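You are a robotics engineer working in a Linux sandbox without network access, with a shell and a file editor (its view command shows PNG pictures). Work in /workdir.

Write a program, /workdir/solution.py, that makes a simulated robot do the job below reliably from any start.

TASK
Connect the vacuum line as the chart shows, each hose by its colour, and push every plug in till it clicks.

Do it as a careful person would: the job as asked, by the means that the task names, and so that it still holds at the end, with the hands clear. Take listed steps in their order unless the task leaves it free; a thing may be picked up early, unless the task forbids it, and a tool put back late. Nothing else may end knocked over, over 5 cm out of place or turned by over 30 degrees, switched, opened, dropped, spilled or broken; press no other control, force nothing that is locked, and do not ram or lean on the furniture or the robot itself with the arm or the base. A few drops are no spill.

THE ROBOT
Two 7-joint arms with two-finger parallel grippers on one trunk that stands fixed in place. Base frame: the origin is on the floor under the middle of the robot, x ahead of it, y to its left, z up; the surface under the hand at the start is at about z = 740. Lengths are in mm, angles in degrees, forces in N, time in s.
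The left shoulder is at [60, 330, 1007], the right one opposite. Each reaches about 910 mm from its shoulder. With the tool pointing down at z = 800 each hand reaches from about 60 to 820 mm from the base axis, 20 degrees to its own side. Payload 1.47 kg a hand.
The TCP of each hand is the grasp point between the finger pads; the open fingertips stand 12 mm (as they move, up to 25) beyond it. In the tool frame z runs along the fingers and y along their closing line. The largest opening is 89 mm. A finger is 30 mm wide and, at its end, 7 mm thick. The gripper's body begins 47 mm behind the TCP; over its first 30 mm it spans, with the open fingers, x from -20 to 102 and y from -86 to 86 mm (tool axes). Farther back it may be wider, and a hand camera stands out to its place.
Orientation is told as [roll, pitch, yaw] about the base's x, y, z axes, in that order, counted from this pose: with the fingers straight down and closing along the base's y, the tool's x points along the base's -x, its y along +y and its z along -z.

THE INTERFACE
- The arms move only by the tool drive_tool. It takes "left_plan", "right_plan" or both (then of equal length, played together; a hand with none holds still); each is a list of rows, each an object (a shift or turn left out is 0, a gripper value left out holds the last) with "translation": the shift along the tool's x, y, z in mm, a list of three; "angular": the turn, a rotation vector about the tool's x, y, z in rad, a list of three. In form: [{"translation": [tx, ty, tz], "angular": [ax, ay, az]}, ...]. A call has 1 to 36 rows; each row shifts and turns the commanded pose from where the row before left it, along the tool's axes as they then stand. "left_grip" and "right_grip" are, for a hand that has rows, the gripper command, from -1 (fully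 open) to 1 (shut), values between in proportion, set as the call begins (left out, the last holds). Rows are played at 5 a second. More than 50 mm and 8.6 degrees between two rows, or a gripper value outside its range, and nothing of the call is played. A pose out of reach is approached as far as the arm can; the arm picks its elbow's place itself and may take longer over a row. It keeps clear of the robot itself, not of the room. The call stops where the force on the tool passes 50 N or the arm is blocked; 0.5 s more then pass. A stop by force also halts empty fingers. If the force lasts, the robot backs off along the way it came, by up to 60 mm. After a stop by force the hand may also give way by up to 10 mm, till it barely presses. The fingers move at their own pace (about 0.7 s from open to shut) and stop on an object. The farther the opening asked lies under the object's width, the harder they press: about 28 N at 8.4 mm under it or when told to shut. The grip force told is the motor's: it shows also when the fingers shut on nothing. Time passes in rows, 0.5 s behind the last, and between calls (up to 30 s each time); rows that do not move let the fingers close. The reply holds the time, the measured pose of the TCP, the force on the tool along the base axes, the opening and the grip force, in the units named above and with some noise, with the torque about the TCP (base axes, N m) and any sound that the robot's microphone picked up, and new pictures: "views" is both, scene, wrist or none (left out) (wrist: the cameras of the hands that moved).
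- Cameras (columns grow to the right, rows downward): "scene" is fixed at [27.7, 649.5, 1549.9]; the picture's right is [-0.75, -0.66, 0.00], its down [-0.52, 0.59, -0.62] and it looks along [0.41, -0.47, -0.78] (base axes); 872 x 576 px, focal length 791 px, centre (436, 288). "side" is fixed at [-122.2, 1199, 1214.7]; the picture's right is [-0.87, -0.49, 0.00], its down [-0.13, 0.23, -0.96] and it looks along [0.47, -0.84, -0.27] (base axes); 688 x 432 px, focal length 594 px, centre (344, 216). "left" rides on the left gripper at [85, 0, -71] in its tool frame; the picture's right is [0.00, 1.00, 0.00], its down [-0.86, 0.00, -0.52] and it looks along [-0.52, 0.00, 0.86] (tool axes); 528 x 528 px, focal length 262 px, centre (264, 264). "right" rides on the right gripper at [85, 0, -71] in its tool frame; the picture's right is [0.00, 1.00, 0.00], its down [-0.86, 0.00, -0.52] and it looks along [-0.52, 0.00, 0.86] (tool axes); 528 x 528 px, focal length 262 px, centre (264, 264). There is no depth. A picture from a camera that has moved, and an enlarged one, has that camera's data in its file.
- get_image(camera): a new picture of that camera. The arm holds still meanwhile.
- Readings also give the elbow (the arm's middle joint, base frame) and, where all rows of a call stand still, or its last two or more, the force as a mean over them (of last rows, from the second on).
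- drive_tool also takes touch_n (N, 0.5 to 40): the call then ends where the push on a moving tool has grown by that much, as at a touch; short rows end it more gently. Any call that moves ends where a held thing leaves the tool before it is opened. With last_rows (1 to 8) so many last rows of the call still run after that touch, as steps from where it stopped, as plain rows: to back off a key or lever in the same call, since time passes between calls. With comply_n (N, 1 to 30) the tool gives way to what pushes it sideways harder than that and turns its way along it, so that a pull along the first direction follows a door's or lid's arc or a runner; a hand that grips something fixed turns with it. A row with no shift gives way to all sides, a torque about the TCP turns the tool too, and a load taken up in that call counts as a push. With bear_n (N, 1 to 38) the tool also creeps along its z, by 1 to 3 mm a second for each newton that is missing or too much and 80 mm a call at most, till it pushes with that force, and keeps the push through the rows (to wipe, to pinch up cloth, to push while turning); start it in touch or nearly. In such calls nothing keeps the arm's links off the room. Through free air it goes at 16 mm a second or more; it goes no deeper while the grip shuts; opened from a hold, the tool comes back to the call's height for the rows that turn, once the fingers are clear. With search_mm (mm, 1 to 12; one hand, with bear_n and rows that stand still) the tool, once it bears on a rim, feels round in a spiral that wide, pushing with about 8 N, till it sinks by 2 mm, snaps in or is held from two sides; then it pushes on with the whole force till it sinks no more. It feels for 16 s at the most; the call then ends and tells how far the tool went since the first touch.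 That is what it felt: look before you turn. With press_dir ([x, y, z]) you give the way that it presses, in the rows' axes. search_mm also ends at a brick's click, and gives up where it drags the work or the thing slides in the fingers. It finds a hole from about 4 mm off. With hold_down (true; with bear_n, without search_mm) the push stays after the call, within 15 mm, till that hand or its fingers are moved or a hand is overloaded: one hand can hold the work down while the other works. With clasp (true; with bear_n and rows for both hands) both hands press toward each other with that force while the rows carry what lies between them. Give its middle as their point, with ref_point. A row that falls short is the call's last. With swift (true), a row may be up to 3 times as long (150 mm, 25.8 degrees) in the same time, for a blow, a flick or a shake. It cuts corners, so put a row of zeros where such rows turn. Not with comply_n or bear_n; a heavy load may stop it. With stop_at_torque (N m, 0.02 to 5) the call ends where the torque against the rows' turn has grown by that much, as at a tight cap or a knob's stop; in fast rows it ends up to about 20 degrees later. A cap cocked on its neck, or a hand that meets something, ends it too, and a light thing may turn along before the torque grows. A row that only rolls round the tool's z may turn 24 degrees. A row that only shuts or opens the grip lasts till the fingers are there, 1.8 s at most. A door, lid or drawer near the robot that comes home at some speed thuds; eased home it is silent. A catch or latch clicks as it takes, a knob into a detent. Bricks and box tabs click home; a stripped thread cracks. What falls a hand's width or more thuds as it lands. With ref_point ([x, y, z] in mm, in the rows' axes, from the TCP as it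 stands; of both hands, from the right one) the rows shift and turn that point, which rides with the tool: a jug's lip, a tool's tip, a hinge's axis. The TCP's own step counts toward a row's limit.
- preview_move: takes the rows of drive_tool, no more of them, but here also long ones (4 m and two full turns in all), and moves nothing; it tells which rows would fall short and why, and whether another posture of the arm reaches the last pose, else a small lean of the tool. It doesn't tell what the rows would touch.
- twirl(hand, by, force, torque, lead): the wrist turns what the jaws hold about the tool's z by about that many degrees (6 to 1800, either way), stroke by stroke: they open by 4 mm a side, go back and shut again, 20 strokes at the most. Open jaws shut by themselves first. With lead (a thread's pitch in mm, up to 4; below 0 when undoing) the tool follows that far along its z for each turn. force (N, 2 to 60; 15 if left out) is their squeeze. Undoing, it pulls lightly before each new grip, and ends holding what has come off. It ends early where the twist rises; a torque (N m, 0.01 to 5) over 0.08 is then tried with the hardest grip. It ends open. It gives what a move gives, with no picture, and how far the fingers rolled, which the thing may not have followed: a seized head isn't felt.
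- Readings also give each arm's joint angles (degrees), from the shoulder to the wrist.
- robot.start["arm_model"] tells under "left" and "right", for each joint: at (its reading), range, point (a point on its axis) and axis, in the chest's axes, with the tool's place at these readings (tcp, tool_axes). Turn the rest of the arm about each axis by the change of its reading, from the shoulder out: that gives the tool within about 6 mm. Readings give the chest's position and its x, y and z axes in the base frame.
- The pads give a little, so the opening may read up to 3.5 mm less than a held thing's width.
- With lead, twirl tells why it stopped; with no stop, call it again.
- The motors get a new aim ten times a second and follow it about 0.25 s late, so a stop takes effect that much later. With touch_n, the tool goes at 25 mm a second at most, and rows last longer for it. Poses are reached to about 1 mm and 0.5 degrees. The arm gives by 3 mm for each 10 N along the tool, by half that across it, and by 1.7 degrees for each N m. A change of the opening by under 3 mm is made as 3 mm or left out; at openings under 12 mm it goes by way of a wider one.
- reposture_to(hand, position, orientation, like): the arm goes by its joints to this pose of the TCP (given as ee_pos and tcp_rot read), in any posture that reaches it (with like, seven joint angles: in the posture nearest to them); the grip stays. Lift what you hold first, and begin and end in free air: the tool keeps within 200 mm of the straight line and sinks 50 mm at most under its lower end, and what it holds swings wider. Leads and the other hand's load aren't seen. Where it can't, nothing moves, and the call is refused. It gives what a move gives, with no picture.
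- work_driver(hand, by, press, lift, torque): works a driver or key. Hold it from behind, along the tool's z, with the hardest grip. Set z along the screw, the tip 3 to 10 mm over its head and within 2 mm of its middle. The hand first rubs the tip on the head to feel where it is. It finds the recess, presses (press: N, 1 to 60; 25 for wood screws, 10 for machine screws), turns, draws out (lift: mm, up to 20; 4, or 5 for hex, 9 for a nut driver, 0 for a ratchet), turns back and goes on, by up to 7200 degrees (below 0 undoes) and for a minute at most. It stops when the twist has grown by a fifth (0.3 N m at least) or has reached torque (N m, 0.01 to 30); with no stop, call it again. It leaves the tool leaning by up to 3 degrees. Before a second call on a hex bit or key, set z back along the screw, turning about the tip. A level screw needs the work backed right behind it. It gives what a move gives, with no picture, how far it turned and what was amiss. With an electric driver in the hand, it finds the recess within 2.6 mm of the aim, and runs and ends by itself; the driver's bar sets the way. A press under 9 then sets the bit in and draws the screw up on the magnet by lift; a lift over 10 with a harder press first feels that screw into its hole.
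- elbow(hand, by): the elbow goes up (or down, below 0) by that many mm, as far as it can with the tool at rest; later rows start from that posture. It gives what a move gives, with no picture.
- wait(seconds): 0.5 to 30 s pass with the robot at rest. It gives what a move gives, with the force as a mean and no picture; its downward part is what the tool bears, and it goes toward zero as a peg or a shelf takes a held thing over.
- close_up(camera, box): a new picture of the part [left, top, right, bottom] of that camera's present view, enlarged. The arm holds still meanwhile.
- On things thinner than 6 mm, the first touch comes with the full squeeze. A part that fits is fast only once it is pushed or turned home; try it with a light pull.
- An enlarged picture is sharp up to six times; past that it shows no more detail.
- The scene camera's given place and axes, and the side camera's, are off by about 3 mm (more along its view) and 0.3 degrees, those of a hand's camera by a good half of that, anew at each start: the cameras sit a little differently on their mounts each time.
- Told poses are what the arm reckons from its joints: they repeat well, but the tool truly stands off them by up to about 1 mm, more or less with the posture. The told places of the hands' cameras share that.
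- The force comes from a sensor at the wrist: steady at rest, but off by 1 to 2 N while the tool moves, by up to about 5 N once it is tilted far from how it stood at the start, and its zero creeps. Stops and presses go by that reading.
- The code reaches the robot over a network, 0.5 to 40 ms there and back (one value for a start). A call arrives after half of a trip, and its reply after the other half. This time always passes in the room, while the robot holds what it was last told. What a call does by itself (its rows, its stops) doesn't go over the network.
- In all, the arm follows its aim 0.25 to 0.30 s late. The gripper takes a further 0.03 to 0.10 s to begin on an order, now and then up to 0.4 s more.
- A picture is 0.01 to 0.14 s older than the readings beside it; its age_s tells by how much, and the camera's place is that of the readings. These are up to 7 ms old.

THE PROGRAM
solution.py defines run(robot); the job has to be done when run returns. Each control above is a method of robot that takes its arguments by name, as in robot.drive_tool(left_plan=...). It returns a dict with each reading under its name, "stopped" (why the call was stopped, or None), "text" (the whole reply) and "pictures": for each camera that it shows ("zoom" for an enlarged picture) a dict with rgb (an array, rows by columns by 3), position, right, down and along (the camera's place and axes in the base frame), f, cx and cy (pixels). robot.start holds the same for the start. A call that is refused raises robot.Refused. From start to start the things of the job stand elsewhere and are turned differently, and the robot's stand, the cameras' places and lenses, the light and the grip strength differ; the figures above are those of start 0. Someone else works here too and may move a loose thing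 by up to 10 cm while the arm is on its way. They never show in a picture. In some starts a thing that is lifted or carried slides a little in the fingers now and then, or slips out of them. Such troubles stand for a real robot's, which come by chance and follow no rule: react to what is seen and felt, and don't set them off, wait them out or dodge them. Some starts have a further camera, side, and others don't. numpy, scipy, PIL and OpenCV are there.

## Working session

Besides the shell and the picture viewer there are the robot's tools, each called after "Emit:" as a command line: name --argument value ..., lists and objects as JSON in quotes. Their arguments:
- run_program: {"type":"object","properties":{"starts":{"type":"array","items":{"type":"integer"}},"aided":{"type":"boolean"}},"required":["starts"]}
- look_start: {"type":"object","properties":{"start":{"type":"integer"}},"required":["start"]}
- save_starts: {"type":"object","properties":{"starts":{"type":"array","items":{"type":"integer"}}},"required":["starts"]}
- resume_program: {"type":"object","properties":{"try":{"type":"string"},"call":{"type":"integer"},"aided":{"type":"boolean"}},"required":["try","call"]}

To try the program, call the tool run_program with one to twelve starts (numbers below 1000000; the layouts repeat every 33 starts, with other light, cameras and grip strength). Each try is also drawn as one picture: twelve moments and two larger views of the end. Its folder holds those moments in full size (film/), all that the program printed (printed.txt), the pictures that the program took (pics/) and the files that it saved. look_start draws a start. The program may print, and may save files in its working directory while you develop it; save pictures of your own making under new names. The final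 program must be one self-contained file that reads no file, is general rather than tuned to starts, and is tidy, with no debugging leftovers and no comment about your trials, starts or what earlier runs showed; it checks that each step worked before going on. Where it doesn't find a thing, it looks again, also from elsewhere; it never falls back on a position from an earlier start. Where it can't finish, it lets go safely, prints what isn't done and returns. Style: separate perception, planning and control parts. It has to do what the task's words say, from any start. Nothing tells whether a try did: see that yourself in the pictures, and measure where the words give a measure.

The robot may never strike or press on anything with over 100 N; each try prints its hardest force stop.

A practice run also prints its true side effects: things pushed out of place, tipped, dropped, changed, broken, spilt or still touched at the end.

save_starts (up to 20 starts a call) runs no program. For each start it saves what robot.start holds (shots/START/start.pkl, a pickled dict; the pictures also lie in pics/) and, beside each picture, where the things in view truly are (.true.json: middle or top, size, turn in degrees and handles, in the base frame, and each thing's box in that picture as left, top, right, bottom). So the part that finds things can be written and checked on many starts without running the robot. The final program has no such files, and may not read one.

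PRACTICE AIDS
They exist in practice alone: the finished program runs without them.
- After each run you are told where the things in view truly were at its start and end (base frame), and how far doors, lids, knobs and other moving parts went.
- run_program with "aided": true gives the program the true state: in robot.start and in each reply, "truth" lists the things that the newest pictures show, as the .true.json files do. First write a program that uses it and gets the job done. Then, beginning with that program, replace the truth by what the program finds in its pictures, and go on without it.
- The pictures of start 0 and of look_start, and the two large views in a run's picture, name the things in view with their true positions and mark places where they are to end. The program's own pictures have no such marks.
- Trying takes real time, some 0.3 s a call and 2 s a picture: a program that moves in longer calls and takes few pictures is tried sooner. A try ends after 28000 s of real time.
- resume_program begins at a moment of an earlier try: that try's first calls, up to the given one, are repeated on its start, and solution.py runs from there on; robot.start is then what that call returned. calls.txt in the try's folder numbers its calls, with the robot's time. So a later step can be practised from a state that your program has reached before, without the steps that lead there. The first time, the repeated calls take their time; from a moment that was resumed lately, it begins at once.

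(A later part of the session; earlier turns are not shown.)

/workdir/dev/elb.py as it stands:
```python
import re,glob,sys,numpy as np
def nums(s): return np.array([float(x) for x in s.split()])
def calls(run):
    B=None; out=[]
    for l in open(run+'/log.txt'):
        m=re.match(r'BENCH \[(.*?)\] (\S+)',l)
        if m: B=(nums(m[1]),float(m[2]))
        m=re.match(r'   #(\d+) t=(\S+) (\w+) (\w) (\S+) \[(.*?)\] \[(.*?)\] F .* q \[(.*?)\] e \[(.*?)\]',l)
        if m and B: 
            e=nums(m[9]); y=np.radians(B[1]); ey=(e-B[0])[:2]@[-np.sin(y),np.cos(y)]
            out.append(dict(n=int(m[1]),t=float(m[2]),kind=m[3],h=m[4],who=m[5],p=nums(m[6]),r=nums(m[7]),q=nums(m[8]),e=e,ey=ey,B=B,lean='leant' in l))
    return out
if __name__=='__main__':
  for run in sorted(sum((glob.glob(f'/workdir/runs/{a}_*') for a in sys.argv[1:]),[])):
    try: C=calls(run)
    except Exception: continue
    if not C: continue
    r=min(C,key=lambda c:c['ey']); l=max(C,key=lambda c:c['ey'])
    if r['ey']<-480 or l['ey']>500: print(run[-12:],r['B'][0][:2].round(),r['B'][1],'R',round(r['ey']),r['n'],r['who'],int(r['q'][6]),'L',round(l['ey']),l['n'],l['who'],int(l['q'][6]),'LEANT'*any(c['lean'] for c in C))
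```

Emit:
run_program --starts '[67,68,71,72,74,75,78,79,80,81,83,85]' --aided true

```text
start 67: the program ran to its end; ended at 545 s after 341 calls; force stops 0; side effects: none; picture: runs/019_start67/film.png
truly, at the start (base frame, mm): black hose middle [339.0, 289.0, 736.0]; black hose plug middle [438.0, 377.0, 740.0], turned -74.0 degrees; black hose plug middle [470.0, 265.0, 740.0], turned -74.0 degrees; white hose middle [291.0, 75.0, 738.0]; white hose plug middle [381.0, 179.0, 740.0], turned -62.0 degrees; white hose plug middle [410.0, 85.0, 741.0], turned -55.0 degrees; red hose middle [326.0, -25.0, 738.0]; red hose plug middle [451.0, -12.0, 740.0], turned -110.0 degrees; red hose plug middle [431.0, -102.0, 740.0], turned -102.0 degrees; green hose middle [336.0, -222.0, 736.0]; green hose plug middle [459.0, -172.0, 740.0], turned -94.0 degrees; green hose plug middle [451.0, -288.0, 740.0], turned -94.0 degrees; blue hose middle [322.0, -454.0, 736.0]; blue hose plug middle [420.0, -365.0, 740.0], turned -74.0 degrees; blue hose plug middle [452.0, -476.0, 740.0], turned -74.0 degrees
truly, at the end (base frame, mm): black hose middle [383.0, 259.0, 753.0]; black hose plug middle [500.0, 317.0, 772.0], turned -89.0 degrees; black hose plug middle [501.0, 205.0, 772.0], turned -89.0 degrees; white hose middle [393.0, 51.0, 753.0]; white hose plug middle [502.0, 158.0, 772.0], turned -89.0 degrees; white hose plug middle [504.0, -54.0, 772.0], turned -90.0 degrees; red hose middle [392.0, -46.0, 756.0]; red hose plug middle [503.0, 56.0, 772.0], turned -89.0 degrees; red hose plug middle [505.0, -146.0, 772.0], turned -89.0 degrees; green hose middle [395.0, -203.0, 752.0]; green hose plug middle [505.0, -101.0, 772.0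], turned -89.0 degrees; green hose plug middle [507.0, -303.0, 772.0], turned -90.0 degrees; blue hose middle [401.0, -314.0, 757.0]; blue hose plug middle [506.0, -192.0, 772.0], turned -89.0 degrees; blue hose plug middle [508.0, -433.0, 772.0], turned -90.0 degrees

start 68: the program ran to its end; ended at 636 s after 371 calls; force stops 0; side effects: none; picture: runs/019_start68/film.png
truly, at the start (base frame, mm): black hose middle [351.0, 357.0, 748.0]; black hose plug middle [482.0, 380.0, 750.0], turned -105.0 degrees; black hose plug middle [448.0, 264.0, 750.0], turned -109.0 degrees; white hose middle [361.0, 255.0, 747.0]; white hose plug middle [469.0, 331.0, 750.0], turned -81.0 degrees; white hose plug middle [487.0, 226.0, 751.0], turned -75.0 degrees; red hose middle [374.0, 156.0, 748.0]; red hose plug middle [508.0, 165.0, 750.0], turned -112.0 degrees; red hose plug middle [462.0, 58.0, 750.0], turned -112.0 degrees; green hose middle [401.0, -48.0, 746.0]; green hose plug middle [535.0, -6.0, 750.0], turned -97.0 degrees; green hose plug middle [497.0, -144.0, 750.0], turned -108.0 degrees; blue hose middle [406.0, -199.0, 746.0]; blue hose plug middle [529.0, -184.0, 750.0], turned -112.0 degrees; blue hose plug middle [510.0, -289.0, 750.0], turned -107.0 degrees
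truly, at the end (base frame, mm): black hose middle [419.0, 399.0, 764.0]; black hose plug middle [529.0, 472.0, 782.0], turned -85.0 degrees; black hose plug middle [539.0, 361.0, 782.0], turned -85.0 degrees; white hose middle [444.0, 200.0, 763.0]; white hose plug middle [543.0, 315.0, 782.0], turned -85.0 degrees; white hose plug middle [563.0, 103.0, 782.0], turned -85.0 degrees; red hose middle [451.0, 102.0, 766.0]; red hose plug middle [553.0, 213.0, 782.0], turned -85.0 degrees; red hose plug middle [571.0, 11.0, 782.0], turned -85.0 degrees; green hose middle [466.0, -54.0, 762.0]; green hose plug middle [567.0, 57.0, 782.0], turned -85.0 degrees; green hose plug middle [585.0, -145.0, 782.0], turned -85.0 degrees; blue hose middle [480.0, -165.0, 767.0]; blue hose plug middle [574.0, -35.0, 782.0], turned -84.0 degrees; blue hose plug middle [597.0, -274.0, 782.0], turned -85.0 degrees

start 71: the program ran to its end; ended at 536 s after 335 calls; force stops 0; side effects: none; picture: runs/019_start71/film.png
truly, at the start (base frame, mm): black hose middle [294.0, 205.0, 737.0]; black hose plug middle [411.0, 267.0, 742.0], turned -88.0 degrees; black hose plug middle [415.0, 151.0, 742.0], turned -88.0 degrees; white hose middle [297.0, 24.0, 739.0]; white hose plug middle [402.0, 93.0, 742.0], turned -85.0 degrees; white hose plug middle [428.0, -14.0, 742.0], turned -83.0 degrees; red hose middle [309.0, 15.0, 739.0]; red hose plug middle [443.0, 29.0, 742.0], turned -106.0 degrees; red hose plug middle [398.0, -84.0, 742.0], turned -113.0 degrees; green hose middle [323.0, -205.0, 737.0]; green hose plug middle [434.0, -141.0, 742.0], turned -83.0 degrees; green hose plug middle [442.0, -213.0, 742.0], turned -67.0 degrees; blue hose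 middle [370.0, -336.0, 737.0]; blue hose plug middle [503.0, -340.0, 742.0], turned -115.0 degrees; blue hose plug middle [449.0, -442.0, 742.0], turned -118.0 degrees
truly, at the end (base frame, mm): black hose middle [399.0, 292.0, 754.0]; black hose plug middle [514.0, 355.0, 773.0], turned -87.0 degrees; black hose plug middle [520.0, 243.0, 773.0], turned -87.0 degrees; white hose middle [419.0, 84.0, 754.0]; white hose plug middle [522.0, 197.0, 773.0], turned -87.0 degrees; white hose plug middle [534.0, -16.0, 773.0], turned -87.0 degrees; red hose middle [422.0, -12.0, 757.0]; red hose plug middle [528.0, 95.0, 773.0], turned -87.0 degrees; red hose plug middle [539.0, -108.0, 773.0], turned -87.0 degrees; green hose middle [431.0, -169.0, 753.0]; green hose plug middle [536.0, -62.0, 773.0], turned -87.0 degrees; green hose plug middle [547.0, -264.0, 773.0], turned -87.0 degrees; blue hose middle [442.0, -280.0, 759.0]; blue hose plug middle [541.0, -154.0, 773.0], turned -87.0 degrees; blue hose plug middle [555.0, -394.0, 773.0], turned -87.0 degrees

start 72: the program ran to its end; ended at 635 s after 402 calls; force stops 0; side effects: none; picture: runs/019_start72/film.png
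truly, at the start (base frame, mm): black hose middle [225.0, 217.0, 755.0]; black hose plug middle [347.0, 260.0, 757.0], turned -97.0 degrees; black hose plug middle [341.0, 150.0, 758.0], turned -96.0 degrees; white hose middle [305.0, 163.0, 753.0]; white hose plug middle [430.0, 206.0, 757.0], turned -97.0 degrees; white hose plug middle [416.0, 91.0, 757.0], turned -97.0 degrees; red hose middle [297.0, -103.0, 754.0]; red hose plug middle [427.0, -55.0, 757.0], turned -94.0 degrees; red hose plug middle [402.0, -180.0, 758.0], turned -98.0 degrees; green hose middle [382.0, -217.0, 753.0]; green hose plug middle [484.0, -139.0, 757.0], turned -81.0 degrees; green hose plug middle [513.0, -252.0, 757.0], turned -80.0 degrees; blue hose middle [389.0, -235.0, 762.0]; blue hose plug middle [520.0, -198.0, 759.0], turned -98.0 degrees; blue hose plug middle [493.0, -309.0, 758.0], turned -97.0 degrees
truly, at the end (base frame, mm): black hose middle [394.0, 298.0, 770.0]; black hose plug middle [509.0, 358.0, 789.0], turned -88.0 degrees; black hose plug middle [513.0, 246.0, 789.0], turned -88.0 degrees; white hose middle [409.0, 90.0, 769.0]; white hose plug middle [515.0, 200.0, 789.0], turned -87.0 degrees; white hose plug middle [522.0, -12.0, 789.0], turned -88.0 degrees; red hose middle [411.0, -7.0, 773.0]; red hose plug middle [518.0, 98.0, 789.0], turned -88.0 degrees; red hose plug middle [526.0, -105.0, 789.0], turned -88.0 degrees; green hose middle [417.0, -164.0, 769.0]; green hose plug middle [524.0, -59.0, 789.0], turned -87.0 degrees; green hose plug middle [531.0, -261.0, 789.0], turned -88.0 degrees; blue hose middle [426.0, -274.0, 774.0]; blue hose plug middle [527.0, -151.0, 789.0], turned -88.0 degrees; blue hose plug middle [536.0, -391.0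, 789.0], turned -88.0 degrees

start 74: the program ran to its end; ended at 540 s after 343 calls; force stops 0; side effects: none; picture: runs/019_start74/film.png
truly, at the start (base frame, mm): black hose middle [271.0, 285.0, 751.0]; black hose plug middle [403.0, 272.0, 755.0], turned -122.0 degrees; black hose plug middle [342.0, 173.0, 755.0], turned -122.0 degrees; white hose middle [258.0, -72.0, 753.0]; white hose plug middle [358.0, 9.0, 755.0], turned -78.0 degrees; white hose plug middle [389.0, -92.0, 755.0], turned -75.0 degrees; red hose middle [339.0, -94.0, 751.0]; red hose plug middle [466.0, -44.0, 755.0], turned -94.0 degrees; red hose plug middle [449.0, -161.0, 755.0], turned -92.0 degrees; green hose middle [273.0, -260.0, 751.0]; green hose plug middle [379.0, -181.0, 755.0], turned -79.0 degrees; green hose plug middle [401.0, -295.0, 755.0], turned -79.0 degrees; blue hose middle [354.0, -406.0, 751.0]; blue hose plug middle [473.0, -348.0, 755.0], turned -90.0 degrees; blue hose plug middle [473.0, -464.0, 755.0], turned -90.0 degrees
truly, at the end (base frame, mm): black hose middle [387.0, 229.0, 768.0]; black hose plug middle [505.0, 285.0, 787.0], turned -90.0 degrees; black hose plug middle [505.0, 173.0, 787.0], turned -90.0 degrees; white hose middle [395.0, 21.0, 771.0]; white hose plug middle [505.0, 127.0, 787.0], turned -89.0 degrees; white hose plug middle [505.0, -86.0, 786.0], turned -90.0 degrees; red hose middle [395.0, -76.0, 767.0]; red hose plug middle [505.0, 25.0, 787.0], turned -90.0 degrees; red hose plug middle [506.0, -177.0, 787.0], turned -90.0 degrees; green hose middle [395.0, -233.0, 769.0]; green hose plug middle [505.0, -132.0, 786.0], turned -90.0 degrees; green hose plug middle [506.0, -335.0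, 787.0], turned -90.0 degrees; blue hose middle [400.0, -344.0, 773.0]; blue hose plug middle [506.0, -224.0, 787.0], turned -90.0 degrees; blue hose plug middle [506.0, -464.0, 787.0], turned -90.0 degrees

start 75: the program ran to its end; ended at 621 s after 366 calls; force stops 0; side effects: none; picture: runs/019_start75/film.png
truly, at the start (base frame, mm): black hose middle [411.0, 134.0, 750.0]; black hose plug middle [504.0, 241.0, 752.0], turned -63.0 degrees; black hose plug middle [534.0, 125.0, 752.0], turned -65.0 degrees; white hose middle [401.0, 4.0, 748.0]; white hose plug middle [498.0, 91.0, 752.0], turned -80.0 degrees; white hose plug middle [538.0, -40.0, 752.0], turned -83.0 degrees; red hose middle [518.0, 6.0, 750.0]; red hose plug middle [646.0, 53.0, 752.0], turned -99.0 degrees; red hose plug middle [627.0, -61.0, 752.0], turned -99.0 degrees; green hose middle [545.0, -249.0, 749.0]; green hose plug middle [608.0, -132.0, 752.0], turned -54.0 degrees; green hose plug middle [676.0, -226.0, 752.0], turned -54.0 degrees; blue hose middle [486.0, -315.0, 747.0]; blue hose plug middle [571.0, -213.0, 752.0], turned -65.0 degrees; blue hose plug middle [618.0, -319.0, 752.0], turned -66.0 degrees
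truly, at the end (base frame, mm): black hose middle [483.0, 281.0, 764.0]; black hose plug middle [585.0, 363.0, 783.0], turned -76.0 degrees; black hose plug middle [610.0, 254.0, 783.0], turned -77.0 degrees; white hose middle [540.0, 81.0, 763.0]; white hose plug middle [622.0, 209.0, 783.0], turned -76.0 degrees; white hose plug middle [671.0, 3.0, 783.0], turned -77.0 degrees; red hose middle [562.0, -20.0, 767.0]; red hose plug middle [645.0, 110.0, 783.0], turned -76.0 degrees; red hose plug middle [693.0, -87.0, 783.0], turned -77.0 degrees; green hose middle [596.0, -167.0, 771.0]; green hose plug middle [682.0, -43.0, 783.0], turned -76.0 degrees; green hose plug middle [729.0, -240.0, 783.0], turned -77.0 degrees; blue hose middle [629.0, -273.0, 766.0]; blue hose plug middle [703.0, -132.0, 783.0], turned -76.0 degrees; blue hose plug middle [759.0, -366.0, 783.0], turned -77.0 degrees

start 78: the program ran to its end; ended at 539 s after 333 calls; force stops 0; side effects: none; picture: runs/019_start78/film.png
truly, at the start (base frame, mm): black hose middle [250.0, 409.0, 750.0]; black hose plug middle [375.0, 453.0, 754.0], turned -97.0 degrees; black hose plug middle [361.0, 337.0, 754.0], turned -97.0 degrees; white hose middle [353.0, 84.0, 755.0]; white hose plug middle [441.0, 175.0, 754.0], turned -76.0 degrees; white hose plug middle [492.0, 60.0, 754.0], turned -76.0 degrees; red hose middle [344.0, 88.0, 750.0]; red hose plug middle [481.0, 133.0, 754.0], turned -92.0 degrees; red hose plug middle [444.0, 16.0, 754.0], turned -95.0 degrees; green hose middle [341.0, -98.0, 750.0]; green hose plug middle [463.0, -45.0, 754.0], turned -93.0 degrees; green hose plug middle [457.0, -161.0, 754.0], turned -93.0 degrees; blue hose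 middle [255.0, -278.0, 748.0]; blue hose plug middle [367.0, -207.0, 754.0], turned -84.0 degrees; blue hose plug middle [380.0, -322.0, 754.0], turned -84.0 degrees
truly, at the end (base frame, mm): black hose middle [368.0, 363.0, 766.0]; black hose plug middle [479.0, 432.0, 785.0], turned -84.0 degrees; black hose plug middle [491.0, 320.0, 786.0], turned -84.0 degrees; white hose middle [398.0, 157.0, 770.0]; white hose plug middle [496.0, 275.0, 786.0], turned -83.0 degrees; white hose plug middle [519.0, 63.0, 786.0], turned -84.0 degrees; red hose middle [408.0, 61.0, 767.0]; red hose plug middle [507.0, 173.0, 786.0], turned -84.0 degrees; red hose plug middle [529.0, -28.0, 786.0], turned -84.0 degrees; green hose middle [425.0, -96.0, 767.0]; green hose plug middle [524.0, 17.0, 786.0], turned -84.0 degrees; green hose plug middle [546.0, -184.0, 786.0], turned -84.0 degrees; blue hose middle [442.0, -205.0, 767.0]; blue hose plug middle [534.0, -74.0, 786.0], turned -84.0 degrees; blue hose plug middle [560.0, -314.0, 786.0], turned -84.0 degrees

start 79: the program ran to its end; ended at 585 s after 359 calls; force stops 0; side effects: none; picture: runs/019_start79/film.png
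truly, at the start (base frame, mm): black hose middle [361.0, 300.0, 738.0]; black hose plug middle [477.0, 241.0, 742.0], turned -142.0 degrees; black hose plug middle [402.0, 180.0, 742.0], turned -134.0 degrees; white hose middle [391.0, 140.0, 737.0]; white hose plug middle [512.0, 194.0, 742.0], turned -93.0 degrees; white hose plug middle [508.0, 77.0, 742.0], turned -93.0 degrees; red hose middle [371.0, -19.0, 739.0]; red hose plug middle [495.0, 24.0, 742.0], turned -98.0 degrees; red hose plug middle [483.0, -90.0, 742.0], turned -97.0 degrees; green hose middle [368.0, -62.0, 737.0]; green hose plug middle [496.0, -25.0, 742.0], turned -99.0 degrees; green hose plug middle [476.0, -139.0, 742.0], turned -100.0 degrees; blue hose middle [340.0, -208.0, 737.0]; blue hose plug middle [469.0, -237.0, 742.0], turned -129.0 degrees; blue hose plug middle [397.0, -328.0, 742.0], turned -129.0 degrees
truly, at the end (base frame, mm): black hose middle [479.0, 299.0, 755.0]; black hose plug middle [604.0, 335.0, 773.0], turned -99.0 degrees; black hose plug middle [586.0, 224.0, 773.0], turned -98.0 degrees; white hose middle [454.0, 90.0, 761.0]; white hose plug middle [580.0, 178.0, 773.0], turned -98.0 degrees; white hose plug middle [548.0, -32.0, 773.0], turned -99.0 degrees; red hose middle [439.0, -6.0, 756.0]; red hose plug middle [565.0, 78.0, 773.0], turned -98.0 degrees; red hose plug middle [534.0, -123.0, 773.0], turned -99.0 degrees; green hose middle [416.0, -161.0, 754.0]; green hose plug middle [541.0, -77.0, 773.0], turned -99.0 degrees; green hose plug middle [510.0, -278.0, 773.0], turned -99.0 degrees; blue hose middle [405.0, -271.0, 754.0]; blue hose plug middle [527.0, -168.0, 773.0], turned -98.0 degrees; blue hose plug middle [490.0, -406.0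, 773.0], turned -99.0 degrees

start 80: the program ran to its end; ended at 543 s after 353 calls; force stops 0; side effects: none; picture: runs/019_start80/film.png
truly, at the start (base frame, mm): black hose middle [495.0, 360.0, 743.0]; black hose plug middle [624.0, 390.0, 747.0], turned -103.0 degrees; black hose plug middle [598.0, 276.0, 747.0], turned -103.0 degrees; white hose middle [417.0, 155.0, 743.0]; white hose plug middle [545.0, 191.0, 747.0], turned -100.0 degrees; white hose plug middle [524.0, 77.0, 747.0], turned -100.0 degrees; red hose middle [481.0, 79.0, 745.0]; red hose plug middle [612.0, 89.0, 747.0], turned -112.0 degrees; red hose plug middle [571.0, -19.0, 747.0], turned -112.0 degrees; green hose middle [400.0, -152.0, 743.0]; green hose plug middle [532.0, -139.0, 747.0], turned -110.0 degrees; green hose plug middle [492.0, -248.0, 747.0], turned -110.0 degrees; blue hose middle [403.0, -306.0, 743.0]; blue hose plug middle [534.0, -325.0, 747.0], turned -124.0 degrees; blue hose plug middle [469.0, -421.0, 747.0], turned -124.0 degrees
truly, at the end (base frame, mm): black hose middle [552.0, 284.0, 760.0]; black hose plug middle [674.0, 329.0, 779.0], turned -95.0 degrees; black hose plug middle [664.0, 217.0, 779.0], turned -95.0 degrees; white hose middle [541.0, 75.0, 759.0]; white hose plug middle [659.0, 171.0, 779.0], turned -95.0 degrees; white hose plug middle [640.0, -41.0, 779.0], turned -95.0 degrees; red hose middle [530.0, -21.0, 763.0]; red hose plug middle [650.0, 70.0, 779.0], turned -95.0 degrees; red hose plug middle [631.0, -132.0, 779.0], turned -96.0 degrees; green hose middle [516.0, -178.0, 759.0]; green hose plug middle [635.0, -87.0, 779.0], turned -95.0 degrees; green hose plug middle [617.0, -289.0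, 779.0], turned -95.0 degrees; blue hose middle [510.0, -289.0, 765.0]; blue hose plug middle [627.0, -178.0, 779.0], turned -95.0 degrees; blue hose plug middle [605.0, -418.0, 779.0], turned -95.0 degrees

start 81: the program ran to its end; ended at 543 s after 330 calls; force stops 0; side effects: none; picture: runs/019_start81/film.png
truly, at the start (base frame, mm): black hose middle [426.0, 201.0, 753.0]; black hose plug middle [491.0, 316.0, 757.0], turned -55.0 degrees; black hose plug middle [557.0, 221.0, 757.0], turned -55.0 degrees; white hose middle [480.0, 60.0, 755.0]; white hose plug middle [578.0, 147.0, 757.0], turned -74.0 degrees; white hose plug middle [612.0, 36.0, 757.0], turned -75.0 degrees; red hose middle [484.0, -6.0, 753.0]; red hose plug middle [569.0, 96.0, 757.0], turned -64.0 degrees; red hose plug middle [616.0, -11.0, 757.0], turned -66.0 degrees; green hose middle [523.0, -130.0, 753.0]; green hose plug middle [626.0, -53.0, 757.0], turned -79.0 degrees; green hose plug middle [650.0, -144.0, 757.0], turned -70.0 degrees; blue hose middle [558.0, -277.0, 753.0]; blue hose plug middle [666.0, -227.0, 757.0], turned -96.0 degrees; blue hose plug middle [688.0, -325.0, 757.0], turned -89.0 degrees
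truly, at the end (base frame, mm): black hose middle [481.0, 356.0, 770.0]; black hose plug middle [582.0, 437.0, 788.0], turned -76.0 degrees; black hose plug middle [608.0, 329.0, 789.0], turned -76.0 degrees; white hose middle [537.0, 154.0, 773.0]; white hose plug middle [619.0, 284.0, 789.0], turned -76.0 degrees; white hose plug middle [670.0, 77.0, 789.0], turned -76.0 degrees; red hose middle [560.0, 60.0, 769.0]; red hose plug middle [643.0, 185.0, 788.0], turned -76.0 degrees; red hose plug middle [692.0, -12.0, 789.0], turned -76.0 degrees; green hose middle [597.0, -92.0, 771.0]; green hose plug middle [681.0, 32.0, 789.0], turned -76.0 degrees; green hose plug middle [729.0, -165.0, 789.0], turned -76.0 degrees; blue hose middle [628.0, -199.0, 774.0]; blue hose plug middle [703.0, -57.0, 789.0], turned -76.0 degrees; blue hose plug middle [760.0, -291.0, 789.0], turned -77.0 degrees

start 83: the program ran to its end; ended at 777 s after 473 calls; force stops 0; side effects: none; picture: runs/019_start83/film.png
truly, at the start (base frame, mm): black hose middle [325.0, 377.0, 751.0]; black hose plug middle [428.0, 459.0, 756.0], turned -77.0 degrees; black hose plug middle [454.0, 346.0, 756.0], turned -77.0 degrees; white hose middle [375.0, 252.0, 751.0]; white hose plug middle [504.0, 285.0, 756.0], turned -102.0 degrees; white hose plug middle [480.0, 171.0, 756.0], turned -102.0 degrees; red hose middle [365.0, 14.0, 754.0]; red hose plug middle [474.0, 99.0, 756.0], turned -76.0 degrees; red hose plug middle [487.0, -16.0, 756.0], turned -76.0 degrees; green hose middle [385.0, -104.0, 753.0]; green hose plug middle [501.0, -74.0, 757.0], turned -107.0 degrees; green hose plug middle [502.0, -181.0, 756.0], turned -102.0 degrees; blue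 hose middle [335.0, -150.0, 753.0]; blue hose plug middle [466.0, -147.0, 756.0], turned -114.0 degrees; blue hose plug middle [424.0, -244.0, 756.0], turned -111.0 degrees
truly, at the end (base frame, mm): black hose middle [450.0, 364.0, 769.0]; black hose plug middle [564.0, 427.0, 787.0], turned -86.0 degrees; black hose plug middle [571.0, 315.0, 787.0], turned -86.0 degrees; white hose middle [471.0, 156.0, 771.0]; white hose plug middle [574.0, 269.0, 787.0], turned -85.0 degrees; white hose plug middle [588.0, 57.0, 787.0], turned -87.0 degrees; red hose middle [477.0, 58.0, 769.0]; red hose plug middle [581.0, 168.0, 787.0], turned -86.0 degrees; red hose plug middle [594.0, -35.0, 787.0], turned -86.0 degrees; green hose middle [488.0, -98.0, 767.0]; green hose plug middle [591.0, 11.0, 787.0], turned -86.0 degrees; green hose plug middle [605.0, -191.0, 787.0], turned -87.0 degrees; blue hose middle [499.0, -208.0, 773.0]; blue hose plug middle [597.0, -81.0, 787.0], turned -86.0 degrees; blue hose plug middle [613.0, -321.0, 787.0], turned -87.0 degrees

start 85: the program ran to its end; ended at 594 s after 370 calls; force stops 0; side effects: none; picture: runs/019_start85/film.png
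truly, at the start (base frame, mm): black hose middle [301.0, 301.0, 745.0]; black hose plug middle [381.0, 407.0, 749.0], turned -63.0 degrees; black hose plug middle [434.0, 304.0, 749.0], turned -63.0 degrees; white hose middle [373.0, 59.0, 745.0]; white hose plug middle [483.0, 129.0, 749.0], turned -81.0 degrees; white hose plug middle [501.0, 14.0, 749.0], turned -81.0 degrees; red hose middle [439.0, -146.0, 745.0]; red hose plug middle [520.0, -41.0, 749.0], turned -64.0 degrees; red hose plug middle [572.0, -144.0, 749.0], turned -63.0 degrees; green hose middle [334.0, -97.0, 747.0]; green hose plug middle [425.0, -5.0, 749.0], turned -75.0 degrees; green hose plug middle [474.0, -129.0, 750.0], turned -82.0 degrees; blue hose middle [432.0, -317.0, 745.0]; blue hose plug middle [561.0, -289.0, 749.0], turned -104.0 degrees; blue hose plug middle [534.0, -402.0, 749.0], turned -104.0 degrees
truly, at the end (base frame, mm): black hose middle [423.0, 327.0, 762.0]; black hose plug middle [533.0, 396.0, 781.0], turned -83.0 degrees; black hose plug middle [546.0, 285.0, 781.0], turned -83.0 degrees; white hose middle [455.0, 125.0, 762.0]; white hose plug middle [552.0, 239.0, 781.0], turned -83.0 degrees; white hose plug middle [577.0, 28.0, 781.0], turned -84.0 degrees; red hose middle [465.0, 24.0, 763.0]; red hose plug middle [564.0, 138.0, 781.0], turned -83.0 degrees; red hose plug middle [588.0, -63.0, 781.0], turned -84.0 degrees; green hose middle [483.0, -131.0, 765.0]; green hose plug middle [582.0, -18.0, 781.0], turned -83.0 degrees; green hose plug middle [606.0, -219.0, 781.0], turned -83.0 degrees; blue hose middle [503.0, -241.0, 763.0]; blue hose plug middle [593.0, -109.0, 781.0], turned -83.0 degrees; blue hose plug middle [622.0, -348.0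, 781.0], turned -84.0 degrees
```

```bash
cd /workdir; python3 dev/brief.py 019 | cut -c1-400; grep -h "^END" runs/019*/log.txt | tr '\n' ' '; python3 dev/elb.py 019 | tail -14; echo; grep -n REFUSED runs/018_start63/log.txt | cut -c1-260 | head -8; grep -c REFUSED runs/018_start63/log.txt; sed -n 1,45p runs/018_start63/log.txt | cut -c1-210
```

```text
start67  WIRING True pics 6 #35:8+ #63:0+ #92:2+ #123:1+ #152:9+ #182:5+ #211:7+ #239:4+ #270:3+ #301:6t+
start68  #28:0@-8+ #57:9@-16+ #88:4+ #118:3+ #149:2@16+ #177:1p!thud #194:7+ #223:8@-8+ #252:1t@-16+ #281:5p #301:5+ #334:6+
start71  #30:8+ #57:9@-8+ #85:7+ #114:0+ #142:1+ #172:2+ #202:5+ #232:6+ #262:3+ #294:4+
start72  #34:9+ #63:0+ #92:4+ #122:2+ #154:1g+ #197:3+ #229:8+ #257:5+ #288:7+ #319:6--X(not click) #356:6g+
start74  WIRING True pics 3 #30:9+ #59:0+ #87:1+ #116:2@16+ #146:3+ #176:4+ #209:6+ #242:5+ #274:7+ #305:8@-16+
start75 !R #29:0@8+ #59:1+ #87:9+ #114:4+ #143:3+ #173:8+ #203:6@-8+ #234:5@16+ #262:2tX(the bench) #279:7t@8+ #307:2p #322:2t+ INSPECT 0 3.6 0.45
start78  #30:2@8+ #58:4+ #87:3+ #120:0@-8+ #148:1+ #177:9+ #207:8@-8+ #235:7+ #264:5+ #294:6t+
start79  #28:9@-16+ #59:0@-8+ #87:1@-16+ #117:2+ #146:5Ap #163:4+ #196:3+ #228:7+ #257:8+ #286:6+ #319:5+
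start80  WIRING True pics 4 #32:0+ #60:1+ #87:5+ #120:6+ #149:3+ #179:8@-8+ #209:7+ #236:9@-16+ #266:2+ #294:4tX(the fingers) #312:4+
start81  #28:9+ #54:0@16+ #84:1+ #113:2+ #145:3+ #177:4+ #207:7@8+ #233:8+ #261:6+ #291:5t+
start83  #30:2+ #57:1+ #87:0@16+ #116:4+ #146:9@-16+ #176:8@-8+ #206:7+ #237:6Ap #255:3t+ #288:6tX(the bench) #307:5tX(the bench) #326:5p #343:5p #364:5p #385:6p #403:5+ #434:6t+
start85  WIRING True pics 5 #36:2@8+ #64:4+ #93:9@-8+ #121:1@8+ #151:0@16+ #180:3+ #209:6+ #238:7+ #264:8@8+ #295:5tX(something else) #314:5p #332:5+
END real 597 MB 273 END real 694 MB 281 END real 602 MB 276 END real 724 MB 319 END real 592 MB 279 END real 722 MB 279 END real 577 MB 275 END real 646 MB 276 END real 607 MB 275 END real 596 MB 272 END real 867 MB 280 END real 652 MB 280 /019_start79 [559. -37.] -8.7 R -537 282 withdraw -129 L 314 72 aim 149 

35:   REFUSED watch left [ 428.  248. 1028.] [  13.  -20.   -0.  127.   -0.   73. -155.] it found no way there; nothing moved
38:   REFUSED watch left [ 441.  189. 1028.] [  20.  -14.   -0.  121.   -0.   73. -147.] it found no way there; nothing moved
43:   REFUSED watch left [ 406.  345. 1028.] [  -2.  -26.   -0.  132.   -0.   74. -168.] it found no way there; nothing moved
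81:   REFUSED watch left [ 428.  248. 1028.] [  13.  -20.   -0.  127.   -0.   73. -155.] it found no way there; nothing moved
84:   REFUSED watch left [ 441.  189. 1028.] [  20.  -14.   -0.  121.   -0.   73. -147.] it found no way there; nothing moved
89:   REFUSED watch left [ 406.  345. 1028.] [  -2.  -26.   -0.  132.   -0.   74. -168.] it found no way there; nothing moved
96:   REFUSED hover left [540. 349. 958.] [  -2.    3.    0.  115.   -0.   62. -136.] it found no way there; nothing moved
97:   REFUSED hover left [540. 349. 958.] [ -81.   21.   86.  115.  -23.   66. -119.] it found no way there; nothing moved
51
   #1 pic0 left <module>/run/run/__init__/__init__
   #2 pic1 right <module>/run/run/__init__/__init__
   #3 t=1.4 rep r reposture [ 400.2 -200.4 1049.9] [  0.1 -20.1   0.2] F [-0.1 -0.3 -0.1] w 88.7 0.0 q [  27  -38   -1  142  -11   58 -150] e [ -62 -393 1271]
   #4 t=2.7 rep l reposture [ 399.4  200.  1049.9] [  0.1 -19.8   0. ] F [ 0.1 -0.1 -0.2] w 88.7 0.0 q [  27  -37   -1  142  -11   58 -150] e [ -61  392 1272]
   #5 pic2 right <module>/run/run/run/survey
   #6 pic3 right run/run/run/survey
   #7 pic4 right run/run/run/survey
   #8 pic5 left <module>/run/run/run/survey
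   #9 pic6 left run/run/run/survey
   #10 pic7 left run/run/run/survey
BENCH [638.   59.5 739.1] 12.6 inf true top 737.7 [array([ 0.9, -0.4,  0.8]), array([-0.2,  2.7, -0.3])]
   #11 pic8 left run/run/run/read_wiring
   #12 pic9 left run/run/run/read_wiring
   #13 pic10 left run/run/run/read_wiring
   #14 pic11 left run/run/run/read_wiring
   #15 t=5.2 rep l reposture [ 413.2  306.4 1029.4] [ 0.   0.2 12.7] F [-0.3  0.1 -0.2] w 88.7 0.1 q [   5  -24   -1  130    0   74 -163] e [ -11  338 1296]
   #16 pic12 right run/run/run/read_wiring
   #17 t=7.2 rep l reposture [ 515.8  236.9 1038.9] [  0.2 -50.   12.7] F [ 0.2 -0.2 -0.3] w 88.7 0.0 q [  15  -26    0  147  -60   24 -103] e [ -18  350 1293]
   #18 pic13 left run/run/run/read_wiring
   #19 pic14 left run/run/run/read_wiring
WIRING True pics 7
   #20 t=9.4 rep l reposture [ 426.   247.9 1028.6] [-0.1 -0.1 12.5] F [ 0.   0.1 -0.1] w 88.7 0.1 q [  14  -20   -1  127    0   73 -155] e [  10  343 1300]
   #21 pic15 left run/run/touch_bench/overview
   #22 pic16 right run/run/touch_bench/overview
   #23 t=11.8 rep l reposture [ 367.1  511.4 1029.4] [-0.1 -0.2 42.4] F [-0.6  0.2 -0.2] w 88.7 0.0 q [ -28  -24   -2  130   -1   74 -167] e [  -4  299 1296]
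   #24 t=14.4 rep r reposture [459.2 201.6 959. ] [-0.1 -0.2 -2.3] F [-0.2 -0.1 -0.5] w 88.7 0.2 q [  52   43    2   57   -2   80 -124] e [ 205 -142 1186]
ROUTE right 8
   #25 t=15.9 dri r descend [432.1 202.6 876. ] [ 0.  -7.6 -2.3] F [-0.3 -0.2 -0.2] w 26.1 0.0 q [  56   37    1   81   -9   58 -116] e [ 181 -148 1209]
   #26 t=20.2 dri r descend [431.8 202.6 783.7] [ 0.  -8.1 -2.4] F [-0.3 -0.3 -0.1] w 26.1 0.0 q [  57   44    0   85   -9   47 -114] e [ 192 -127 1180]
   #27 t=23.7 dri r touch_down [431.4 203.6 765. ] [ 0.  -8.1 -2.4] F [-0.1 -0.3  0.3] w 25.5 0.0 q [  57   46    0   85  -10   45 -114] e [ 195 -122 1172] stopped in row 15 (right hand): the force on the tool 
   #28 t=28.2 dri r withdraw [427.6 201.3 864.2] [ 0.  -8.1 -2.3] F [-0.1 -0.2 -0.3] w 26.1 0.1 q [  56   37    2   84  -10   56 -115] e [ 180 -148 1210]
   #29 t=29.4 dri r withdraw [427.  200.5 977.6] [ 0.  -8.1 -2.4] F [ 0.   0.3 -0.5] w 26.1 0.0 q [  55   32    3   72   -9   72 -117] e [ 171 -163 1227]
   #30 t=30.5 dri r withdraw [426.8 201.2 978.4] [ 0.1 -8.1 -2.3] F [-0.3  0.  -0.4] w 88.7 0.0 q [  55   32    3   72   -9   72 -117] e [ 171 -163 1227]
BENCH [638.8  59.4 738.4] 12.6 305.0 true top 737.7 [array([ 0.9, -0.4,  0.8]), array([-0.2,  2.7, -0.3])]
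   REFUSED watch left [ 428.  248. 1028.] [  13.  -20.   -0.  127.   -0.   73. -155.] it found no way there; nothing moved
   #31 pic17 left run/run/find_loose_plugs/overview
   #32 pic18 right run/run/find_loose_plugs/overview
   REFUSED watch left [ 441.  189. 1028.] [  20.  -14.   -0.  121.   -0.   73. -147.] it found no way there; nothing moved
   #33 pic19 left run/find_loose_plugs/overview
   #34 pic20 left run/find_loose_plugs/overview
   #35 pic21 right run/find_loose_plugs/overview
   #36 pic22 right run/find_loose_plugs/overview
   REFUSED watch left [ 406.  345. 1028.] [  -2.  -26.   -0.  132.   -0.   74. -168.] it found no way there; nothing moved
   #37 pic23 left run/find_loose_plugs/overview
   #38 pic24 left run/find_loose_plugs/overview
```

```bash
cd /workdir; grep -nE "REFUSED| rep | dri l|STEP|SETB" runs/018_start63/log.txt | sed -E 's/F \[[^]]*\] w [0-9.]+ [0-9.]+//; s/ +/ /g' | cut -c1-150 | sed -n 8,75p; grep -c REFUSED runs/01[789]*/log.txt | grep -v ':0' | tr '\n' ' '
```

```text
35: REFUSED watch left [ 428. 248. 1028.] [ 13. -20. -0. 127. -0. 73. -155.] it found no way there; nothing moved
38: REFUSED watch left [ 441. 189. 1028.] [ 20. -14. -0. 121. -0. 73. -147.] it found no way there; nothing moved
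43: REFUSED watch left [ 406. 345. 1028.] [ -2. -26. -0. 132. -0. 74. -168.] it found no way there; nothing moved
49:STEP 0 #40 white [-63. 209.] -18 -> 2 
50: #41 t=39.1 rep r reposture [480.1 255.2 959.5] [ 0.1 -24.7 -5.3] q [ 60 46 1 56 -25 69 -106] e [ 181 -114 1172]
81: REFUSED watch left [ 428. 248. 1028.] [ 13. -20. -0. 127. -0. 73. -155.] it found no way there; nothing moved
84: REFUSED watch left [ 441. 189. 1028.] [ 20. -14. -0. 121. -0. 73. -147.] it found no way there; nothing moved
89: REFUSED watch left [ 406. 345. 1028.] [ -2. -26. -0. 132. -0. 74. -168.] it found no way there; nothing moved
95:STEP 1 #75 black [-57. 289.] 34 -> 1 
96: REFUSED hover left [540. 349. 958.] [ -2. 3. 0. 115. -0. 62. -136.] it found no way there; nothing moved
97: REFUSED hover left [540. 349. 958.] [ -81. 21. 86. 115. -23. 66. -119.] it found no way there; nothing moved
98: REFUSED hover left [540. 349. 958.] [ -81. 28. 90. 114. -30. 69. -113.] it found no way there; nothing moved
99: REFUSED hover left [540. 349. 958.] [ 65. 7. -70. 115. 8. 62. -141.] it found no way there; nothing moved
100: REFUSED hover left [540. 349. 958.] [ -79. 14. 81. 115. -15. 64. -124.] it found no way there; nothing moved
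101: REFUSED hover left [540. 349. 958.] [ 74. 14. -81. 115. 15. 64. -147.] it found no way there; nothing moved
102: REFUSED hover left [540. 349. 958.] [ -81. 37. 93. 113. -38. 74. -107.] it found no way there; nothing moved
103: REFUSED hover left [540. 349. 958.] [ -70. 7. 70. 115. -8. 62. -130.] it found no way there; nothing moved
104: REFUSED hover left [540. 349. 958.] [ -79. 47. 97. 112. -47. 80. -101.] it found no way there; nothing moved
105:SETBACK no hand reaches the plug
106: REFUSED watch left [ 428. 248. 1028.] [ 13. -20. -0. 127. -0. 73. -155.] it found no way there; nothing moved
109: REFUSED watch left [ 428. 248. 1028.] [ 13. -20. -0. 127. -0. 73. -155.] it found no way there; nothing moved
112: REFUSED watch left [ 441. 189. 1028.] [ 20. -14. -0. 121. -0. 73. -147.] it found no way there; nothing moved
117: REFUSED watch left [ 406. 345. 1028.] [ -2. -26. -0. 132. -0. 74. -168.] it found no way there; nothing moved
123:STEP 2 #86 black [-142. 408.] 33 -> 0 
124: #87 t=91.5 rep l reposture [430.9 447.4 958.7] [ 0.1 0. 45.9] q [ -18 -15 0 134 0 61 -152] e [ 37 322 1304]
128: #89 t=93.9 dri l descend [395.1 407.8 875. ] [-0.1 -7.9 46.5] q [ -16 -21 6 156 -4 38 -142] e [ 7 309 1299]
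129: #90 t=98.7 dri l descend [395.5 407.6 770.9] [-0.1 -7.9 46.5] q [ -20 -1 7 160 -16 15 -131] e [ 107 341 1301]
130: #91 t=100.5 dri l touch_down [394.8 408. 764.6] [ 0.1 -8.1 46.8] q [ -20 1 6 160 -20 13 -128] e [ 114 344 1299] stopped in row 7 (left hand): the
131: #92 t=101.4 dri l take [394.8 408. 764.9] [ 0.1 -8.1 46.8] q [ -20 1 6 160 -20 14 -128] e [ 114 344 1299]
135: #94 t=104.2 dri l plug_in [394.7 407.9 767.3] [ 0. -8.1 46.8] q [ -20 0 6 160 -19 14 -129] e [ 111 343 1300]
136: #95 t=107.7 dri l plug_in [394.5 407.9 818.1] [ 0.4 -7.9 46.7] q [ -17 -11 6 159 -9 26 -137] e [ 56 323 1305]
137: #96 t=110.4 dri l plug_in [445.7 407.3 817.7] [ 7.6 -9.8 30.2] q [ -17 -2 8 149 -22 28 -138] e [ 103 335 1301] left hand out of reach, approached
138: #97 t=113.5 dri l plug_in [394.4 409.1 819.1] [-0.2 -8.2 47. ] q [ -16 -12 5 160 -8 25 -137] e [ 53 324 1305]
139: #98 t=116.7 dri l plug_in [395.3 407.4 767.8] [-0.1 -8.1 46.5] q [ -19 0 5 160 -18 14 -130] e [ 110 342 1300]
140:SETBACK the plug was caught or lost on the way
141: #99 t=117.6 dri l withdraw [395.3 407.4 767.8] [-0.1 -8.1 46.5] q [ -19 0 5 160 -18 14 -130] e [ 110 342 1300]
142: #100 t=122.1 dri l withdraw [391.6 406.1 864.8] [-0.1 -8.1 46.5] q [ -16 -20 6 158 -4 36 -141] e [ 10 310 1300]
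143: #101 t=123.4 dri l withdraw [391.9 405.8 978.3] [-0.1 -8.2 46.5] q [ -14 -32 4 146 -3 59 -143] e [ -44 301 1284]
144: #102 t=124.5 dri l withdraw [392. 405.8 978.1] [-0.1 -8.1 46.5] q [ -14 -31 4 146 -3 59 -143] e [ -44 301 1284]
145: REFUSED watch left [ 428. 248. 1028.] [ 13. -20. -0. 127. -0. 73. -155.] it found no way there; nothing moved
148: REFUSED watch left [ 428. 248. 1028.] [ 13. -20. -0. 127. -0. 73. -155.] it found no way there; nothing moved
151: REFUSED watch left [ 441. 189. 1028.] [ 20. -14. -0. 121. -0. 73. -147.] it found no way there; nothing moved
156: REFUSED watch left [ 406. 345. 1028.] [ -2. -26. -0. 132. -0. 74. -168.] it found no way there; nothing moved
162:STEP 3 #113 black [-53. 287.] 30 -> 1 
163: REFUSED hover left [503. 308. 958.] [ 3. -4. -0. 123. -0. 61. -134.] it found no way there; nothing moved
164: REFUSED hover left [503. 308. 958.] [-121. 8. 126. 123. -7. 61. -129.] it found no way there; nothing moved
165: #114 t=132.1 rep l reposture [ 367.8 511. 1027.5] [-0.2 0. 42.4] q [ -28 -24 -2 130 -1 74 -167] e [ -3 299 1296]
166: #115 t=133.4 rep r reposture [465.7 274.3 958.7] [ 0.1 -19.8 42.5] q [ 33 46 40 68 -39 59 -147] e [ 240 -172 1184]
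171: REFUSED hover left [519. 319. 958.] [ 2. -1. -0. 120. -0. 61. -143.] it found no way there; nothing moved
172: REFUSED hover left [519. 319. 958.] [ 101. 7. -102. 120. 7. 62. -148.] it found no way there; nothing moved
173: REFUSED hover left [519. 319. 958.] [ -99. 7. 102. 120. -7. 62. -137.] it found no way there; nothing moved
174: REFUSED hover left [519. 319. 958.] [ 95. 13. -97. 120. 14. 63. -154.] it found no way there; nothing moved
175: REFUSED hover left [519. 319. 958.] [ -88. 20. 97. 119. -22. 65. -126.] it found no way there; nothing moved
176: REFUSED hover left [519. 319. 958.] [ -86. 27. 97. 118. -29. 68. -120.] it found no way there; nothing moved
177: REFUSED hover left [519. 319. 958.] [ 91. 20. -97. 119. 22. 65. -160.] it found no way there; nothing moved
178: REFUSED hover left [519. 319. 958.] [ -92. 13. 98. 120. -14. 63. -132.] it found no way there; nothing moved
179: REFUSED hover left [519. 319. 958.] [ -84. 35. 98. 118. -37. 72. -115.] it found no way there; nothing moved
180: REFUSED hover left [519. 319. 958.] [ -81. 44. 100. 117. -45. 78. -109.] it found no way there; nothing moved
181:SETBACK no hand reaches the plug
182: REFUSED watch left [ 428. 248. 1028.] [ 13. -20. -0. 127. -0. 73. -155.] it found no way there; nothing moved
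185: REFUSED watch left [ 428. 248. 1028.] [ 13. -20. -0. 127. -0. 73. -155.] it found no way there; nothing moved
188: REFUSED watch left [ 441. 189. 1028.] [ 20. -14. -0. 121. -0. 73. -147.] it found no way there; nothing moved
193: REFUSED watch left [ 406. 345. 1028.] [ -2. -26. -0. 132. -0. 74. -168.] it found no way there; nothing moved
199:STEP 4 #127 white [-59. 68.] -23 -> 4 
200: #128 t=142.0 rep l reposture [ 388.8 420.3 1027.8] [ 0. 0. 27.2] q [ -15 -27 0 132 0 74 -168] e [ -23 307 1292]
201: #129 t=143.4 rep r reposture [569.5 112.1 958.7] [ 0. 0.2 -9.9] q [ 40 47 2 49 -1 84 -129] e [ 250 -167 1168]
235: #157 t=186.4 rep l reposture [ 427.5 248. 1028.6] [ 0. 0.1 12.5] q [ 13 -20 -1 127 0 73 -155] e [ 12 342 1301]
238: #160 t=188.5 rep l reposture [ 441. 189.5 1028.9] [ 0. 0.1 12.6] q [ 21 -14 -1 121 0 73 -147] e [ 42 337 1304]
runs/017_start51/log.txt:2 runs/017_start58/log.txt:8 runs/017_start60/log.txt:2 runs/017_start62/log.txt:4 runs/018_start63/log.txt:51 
```

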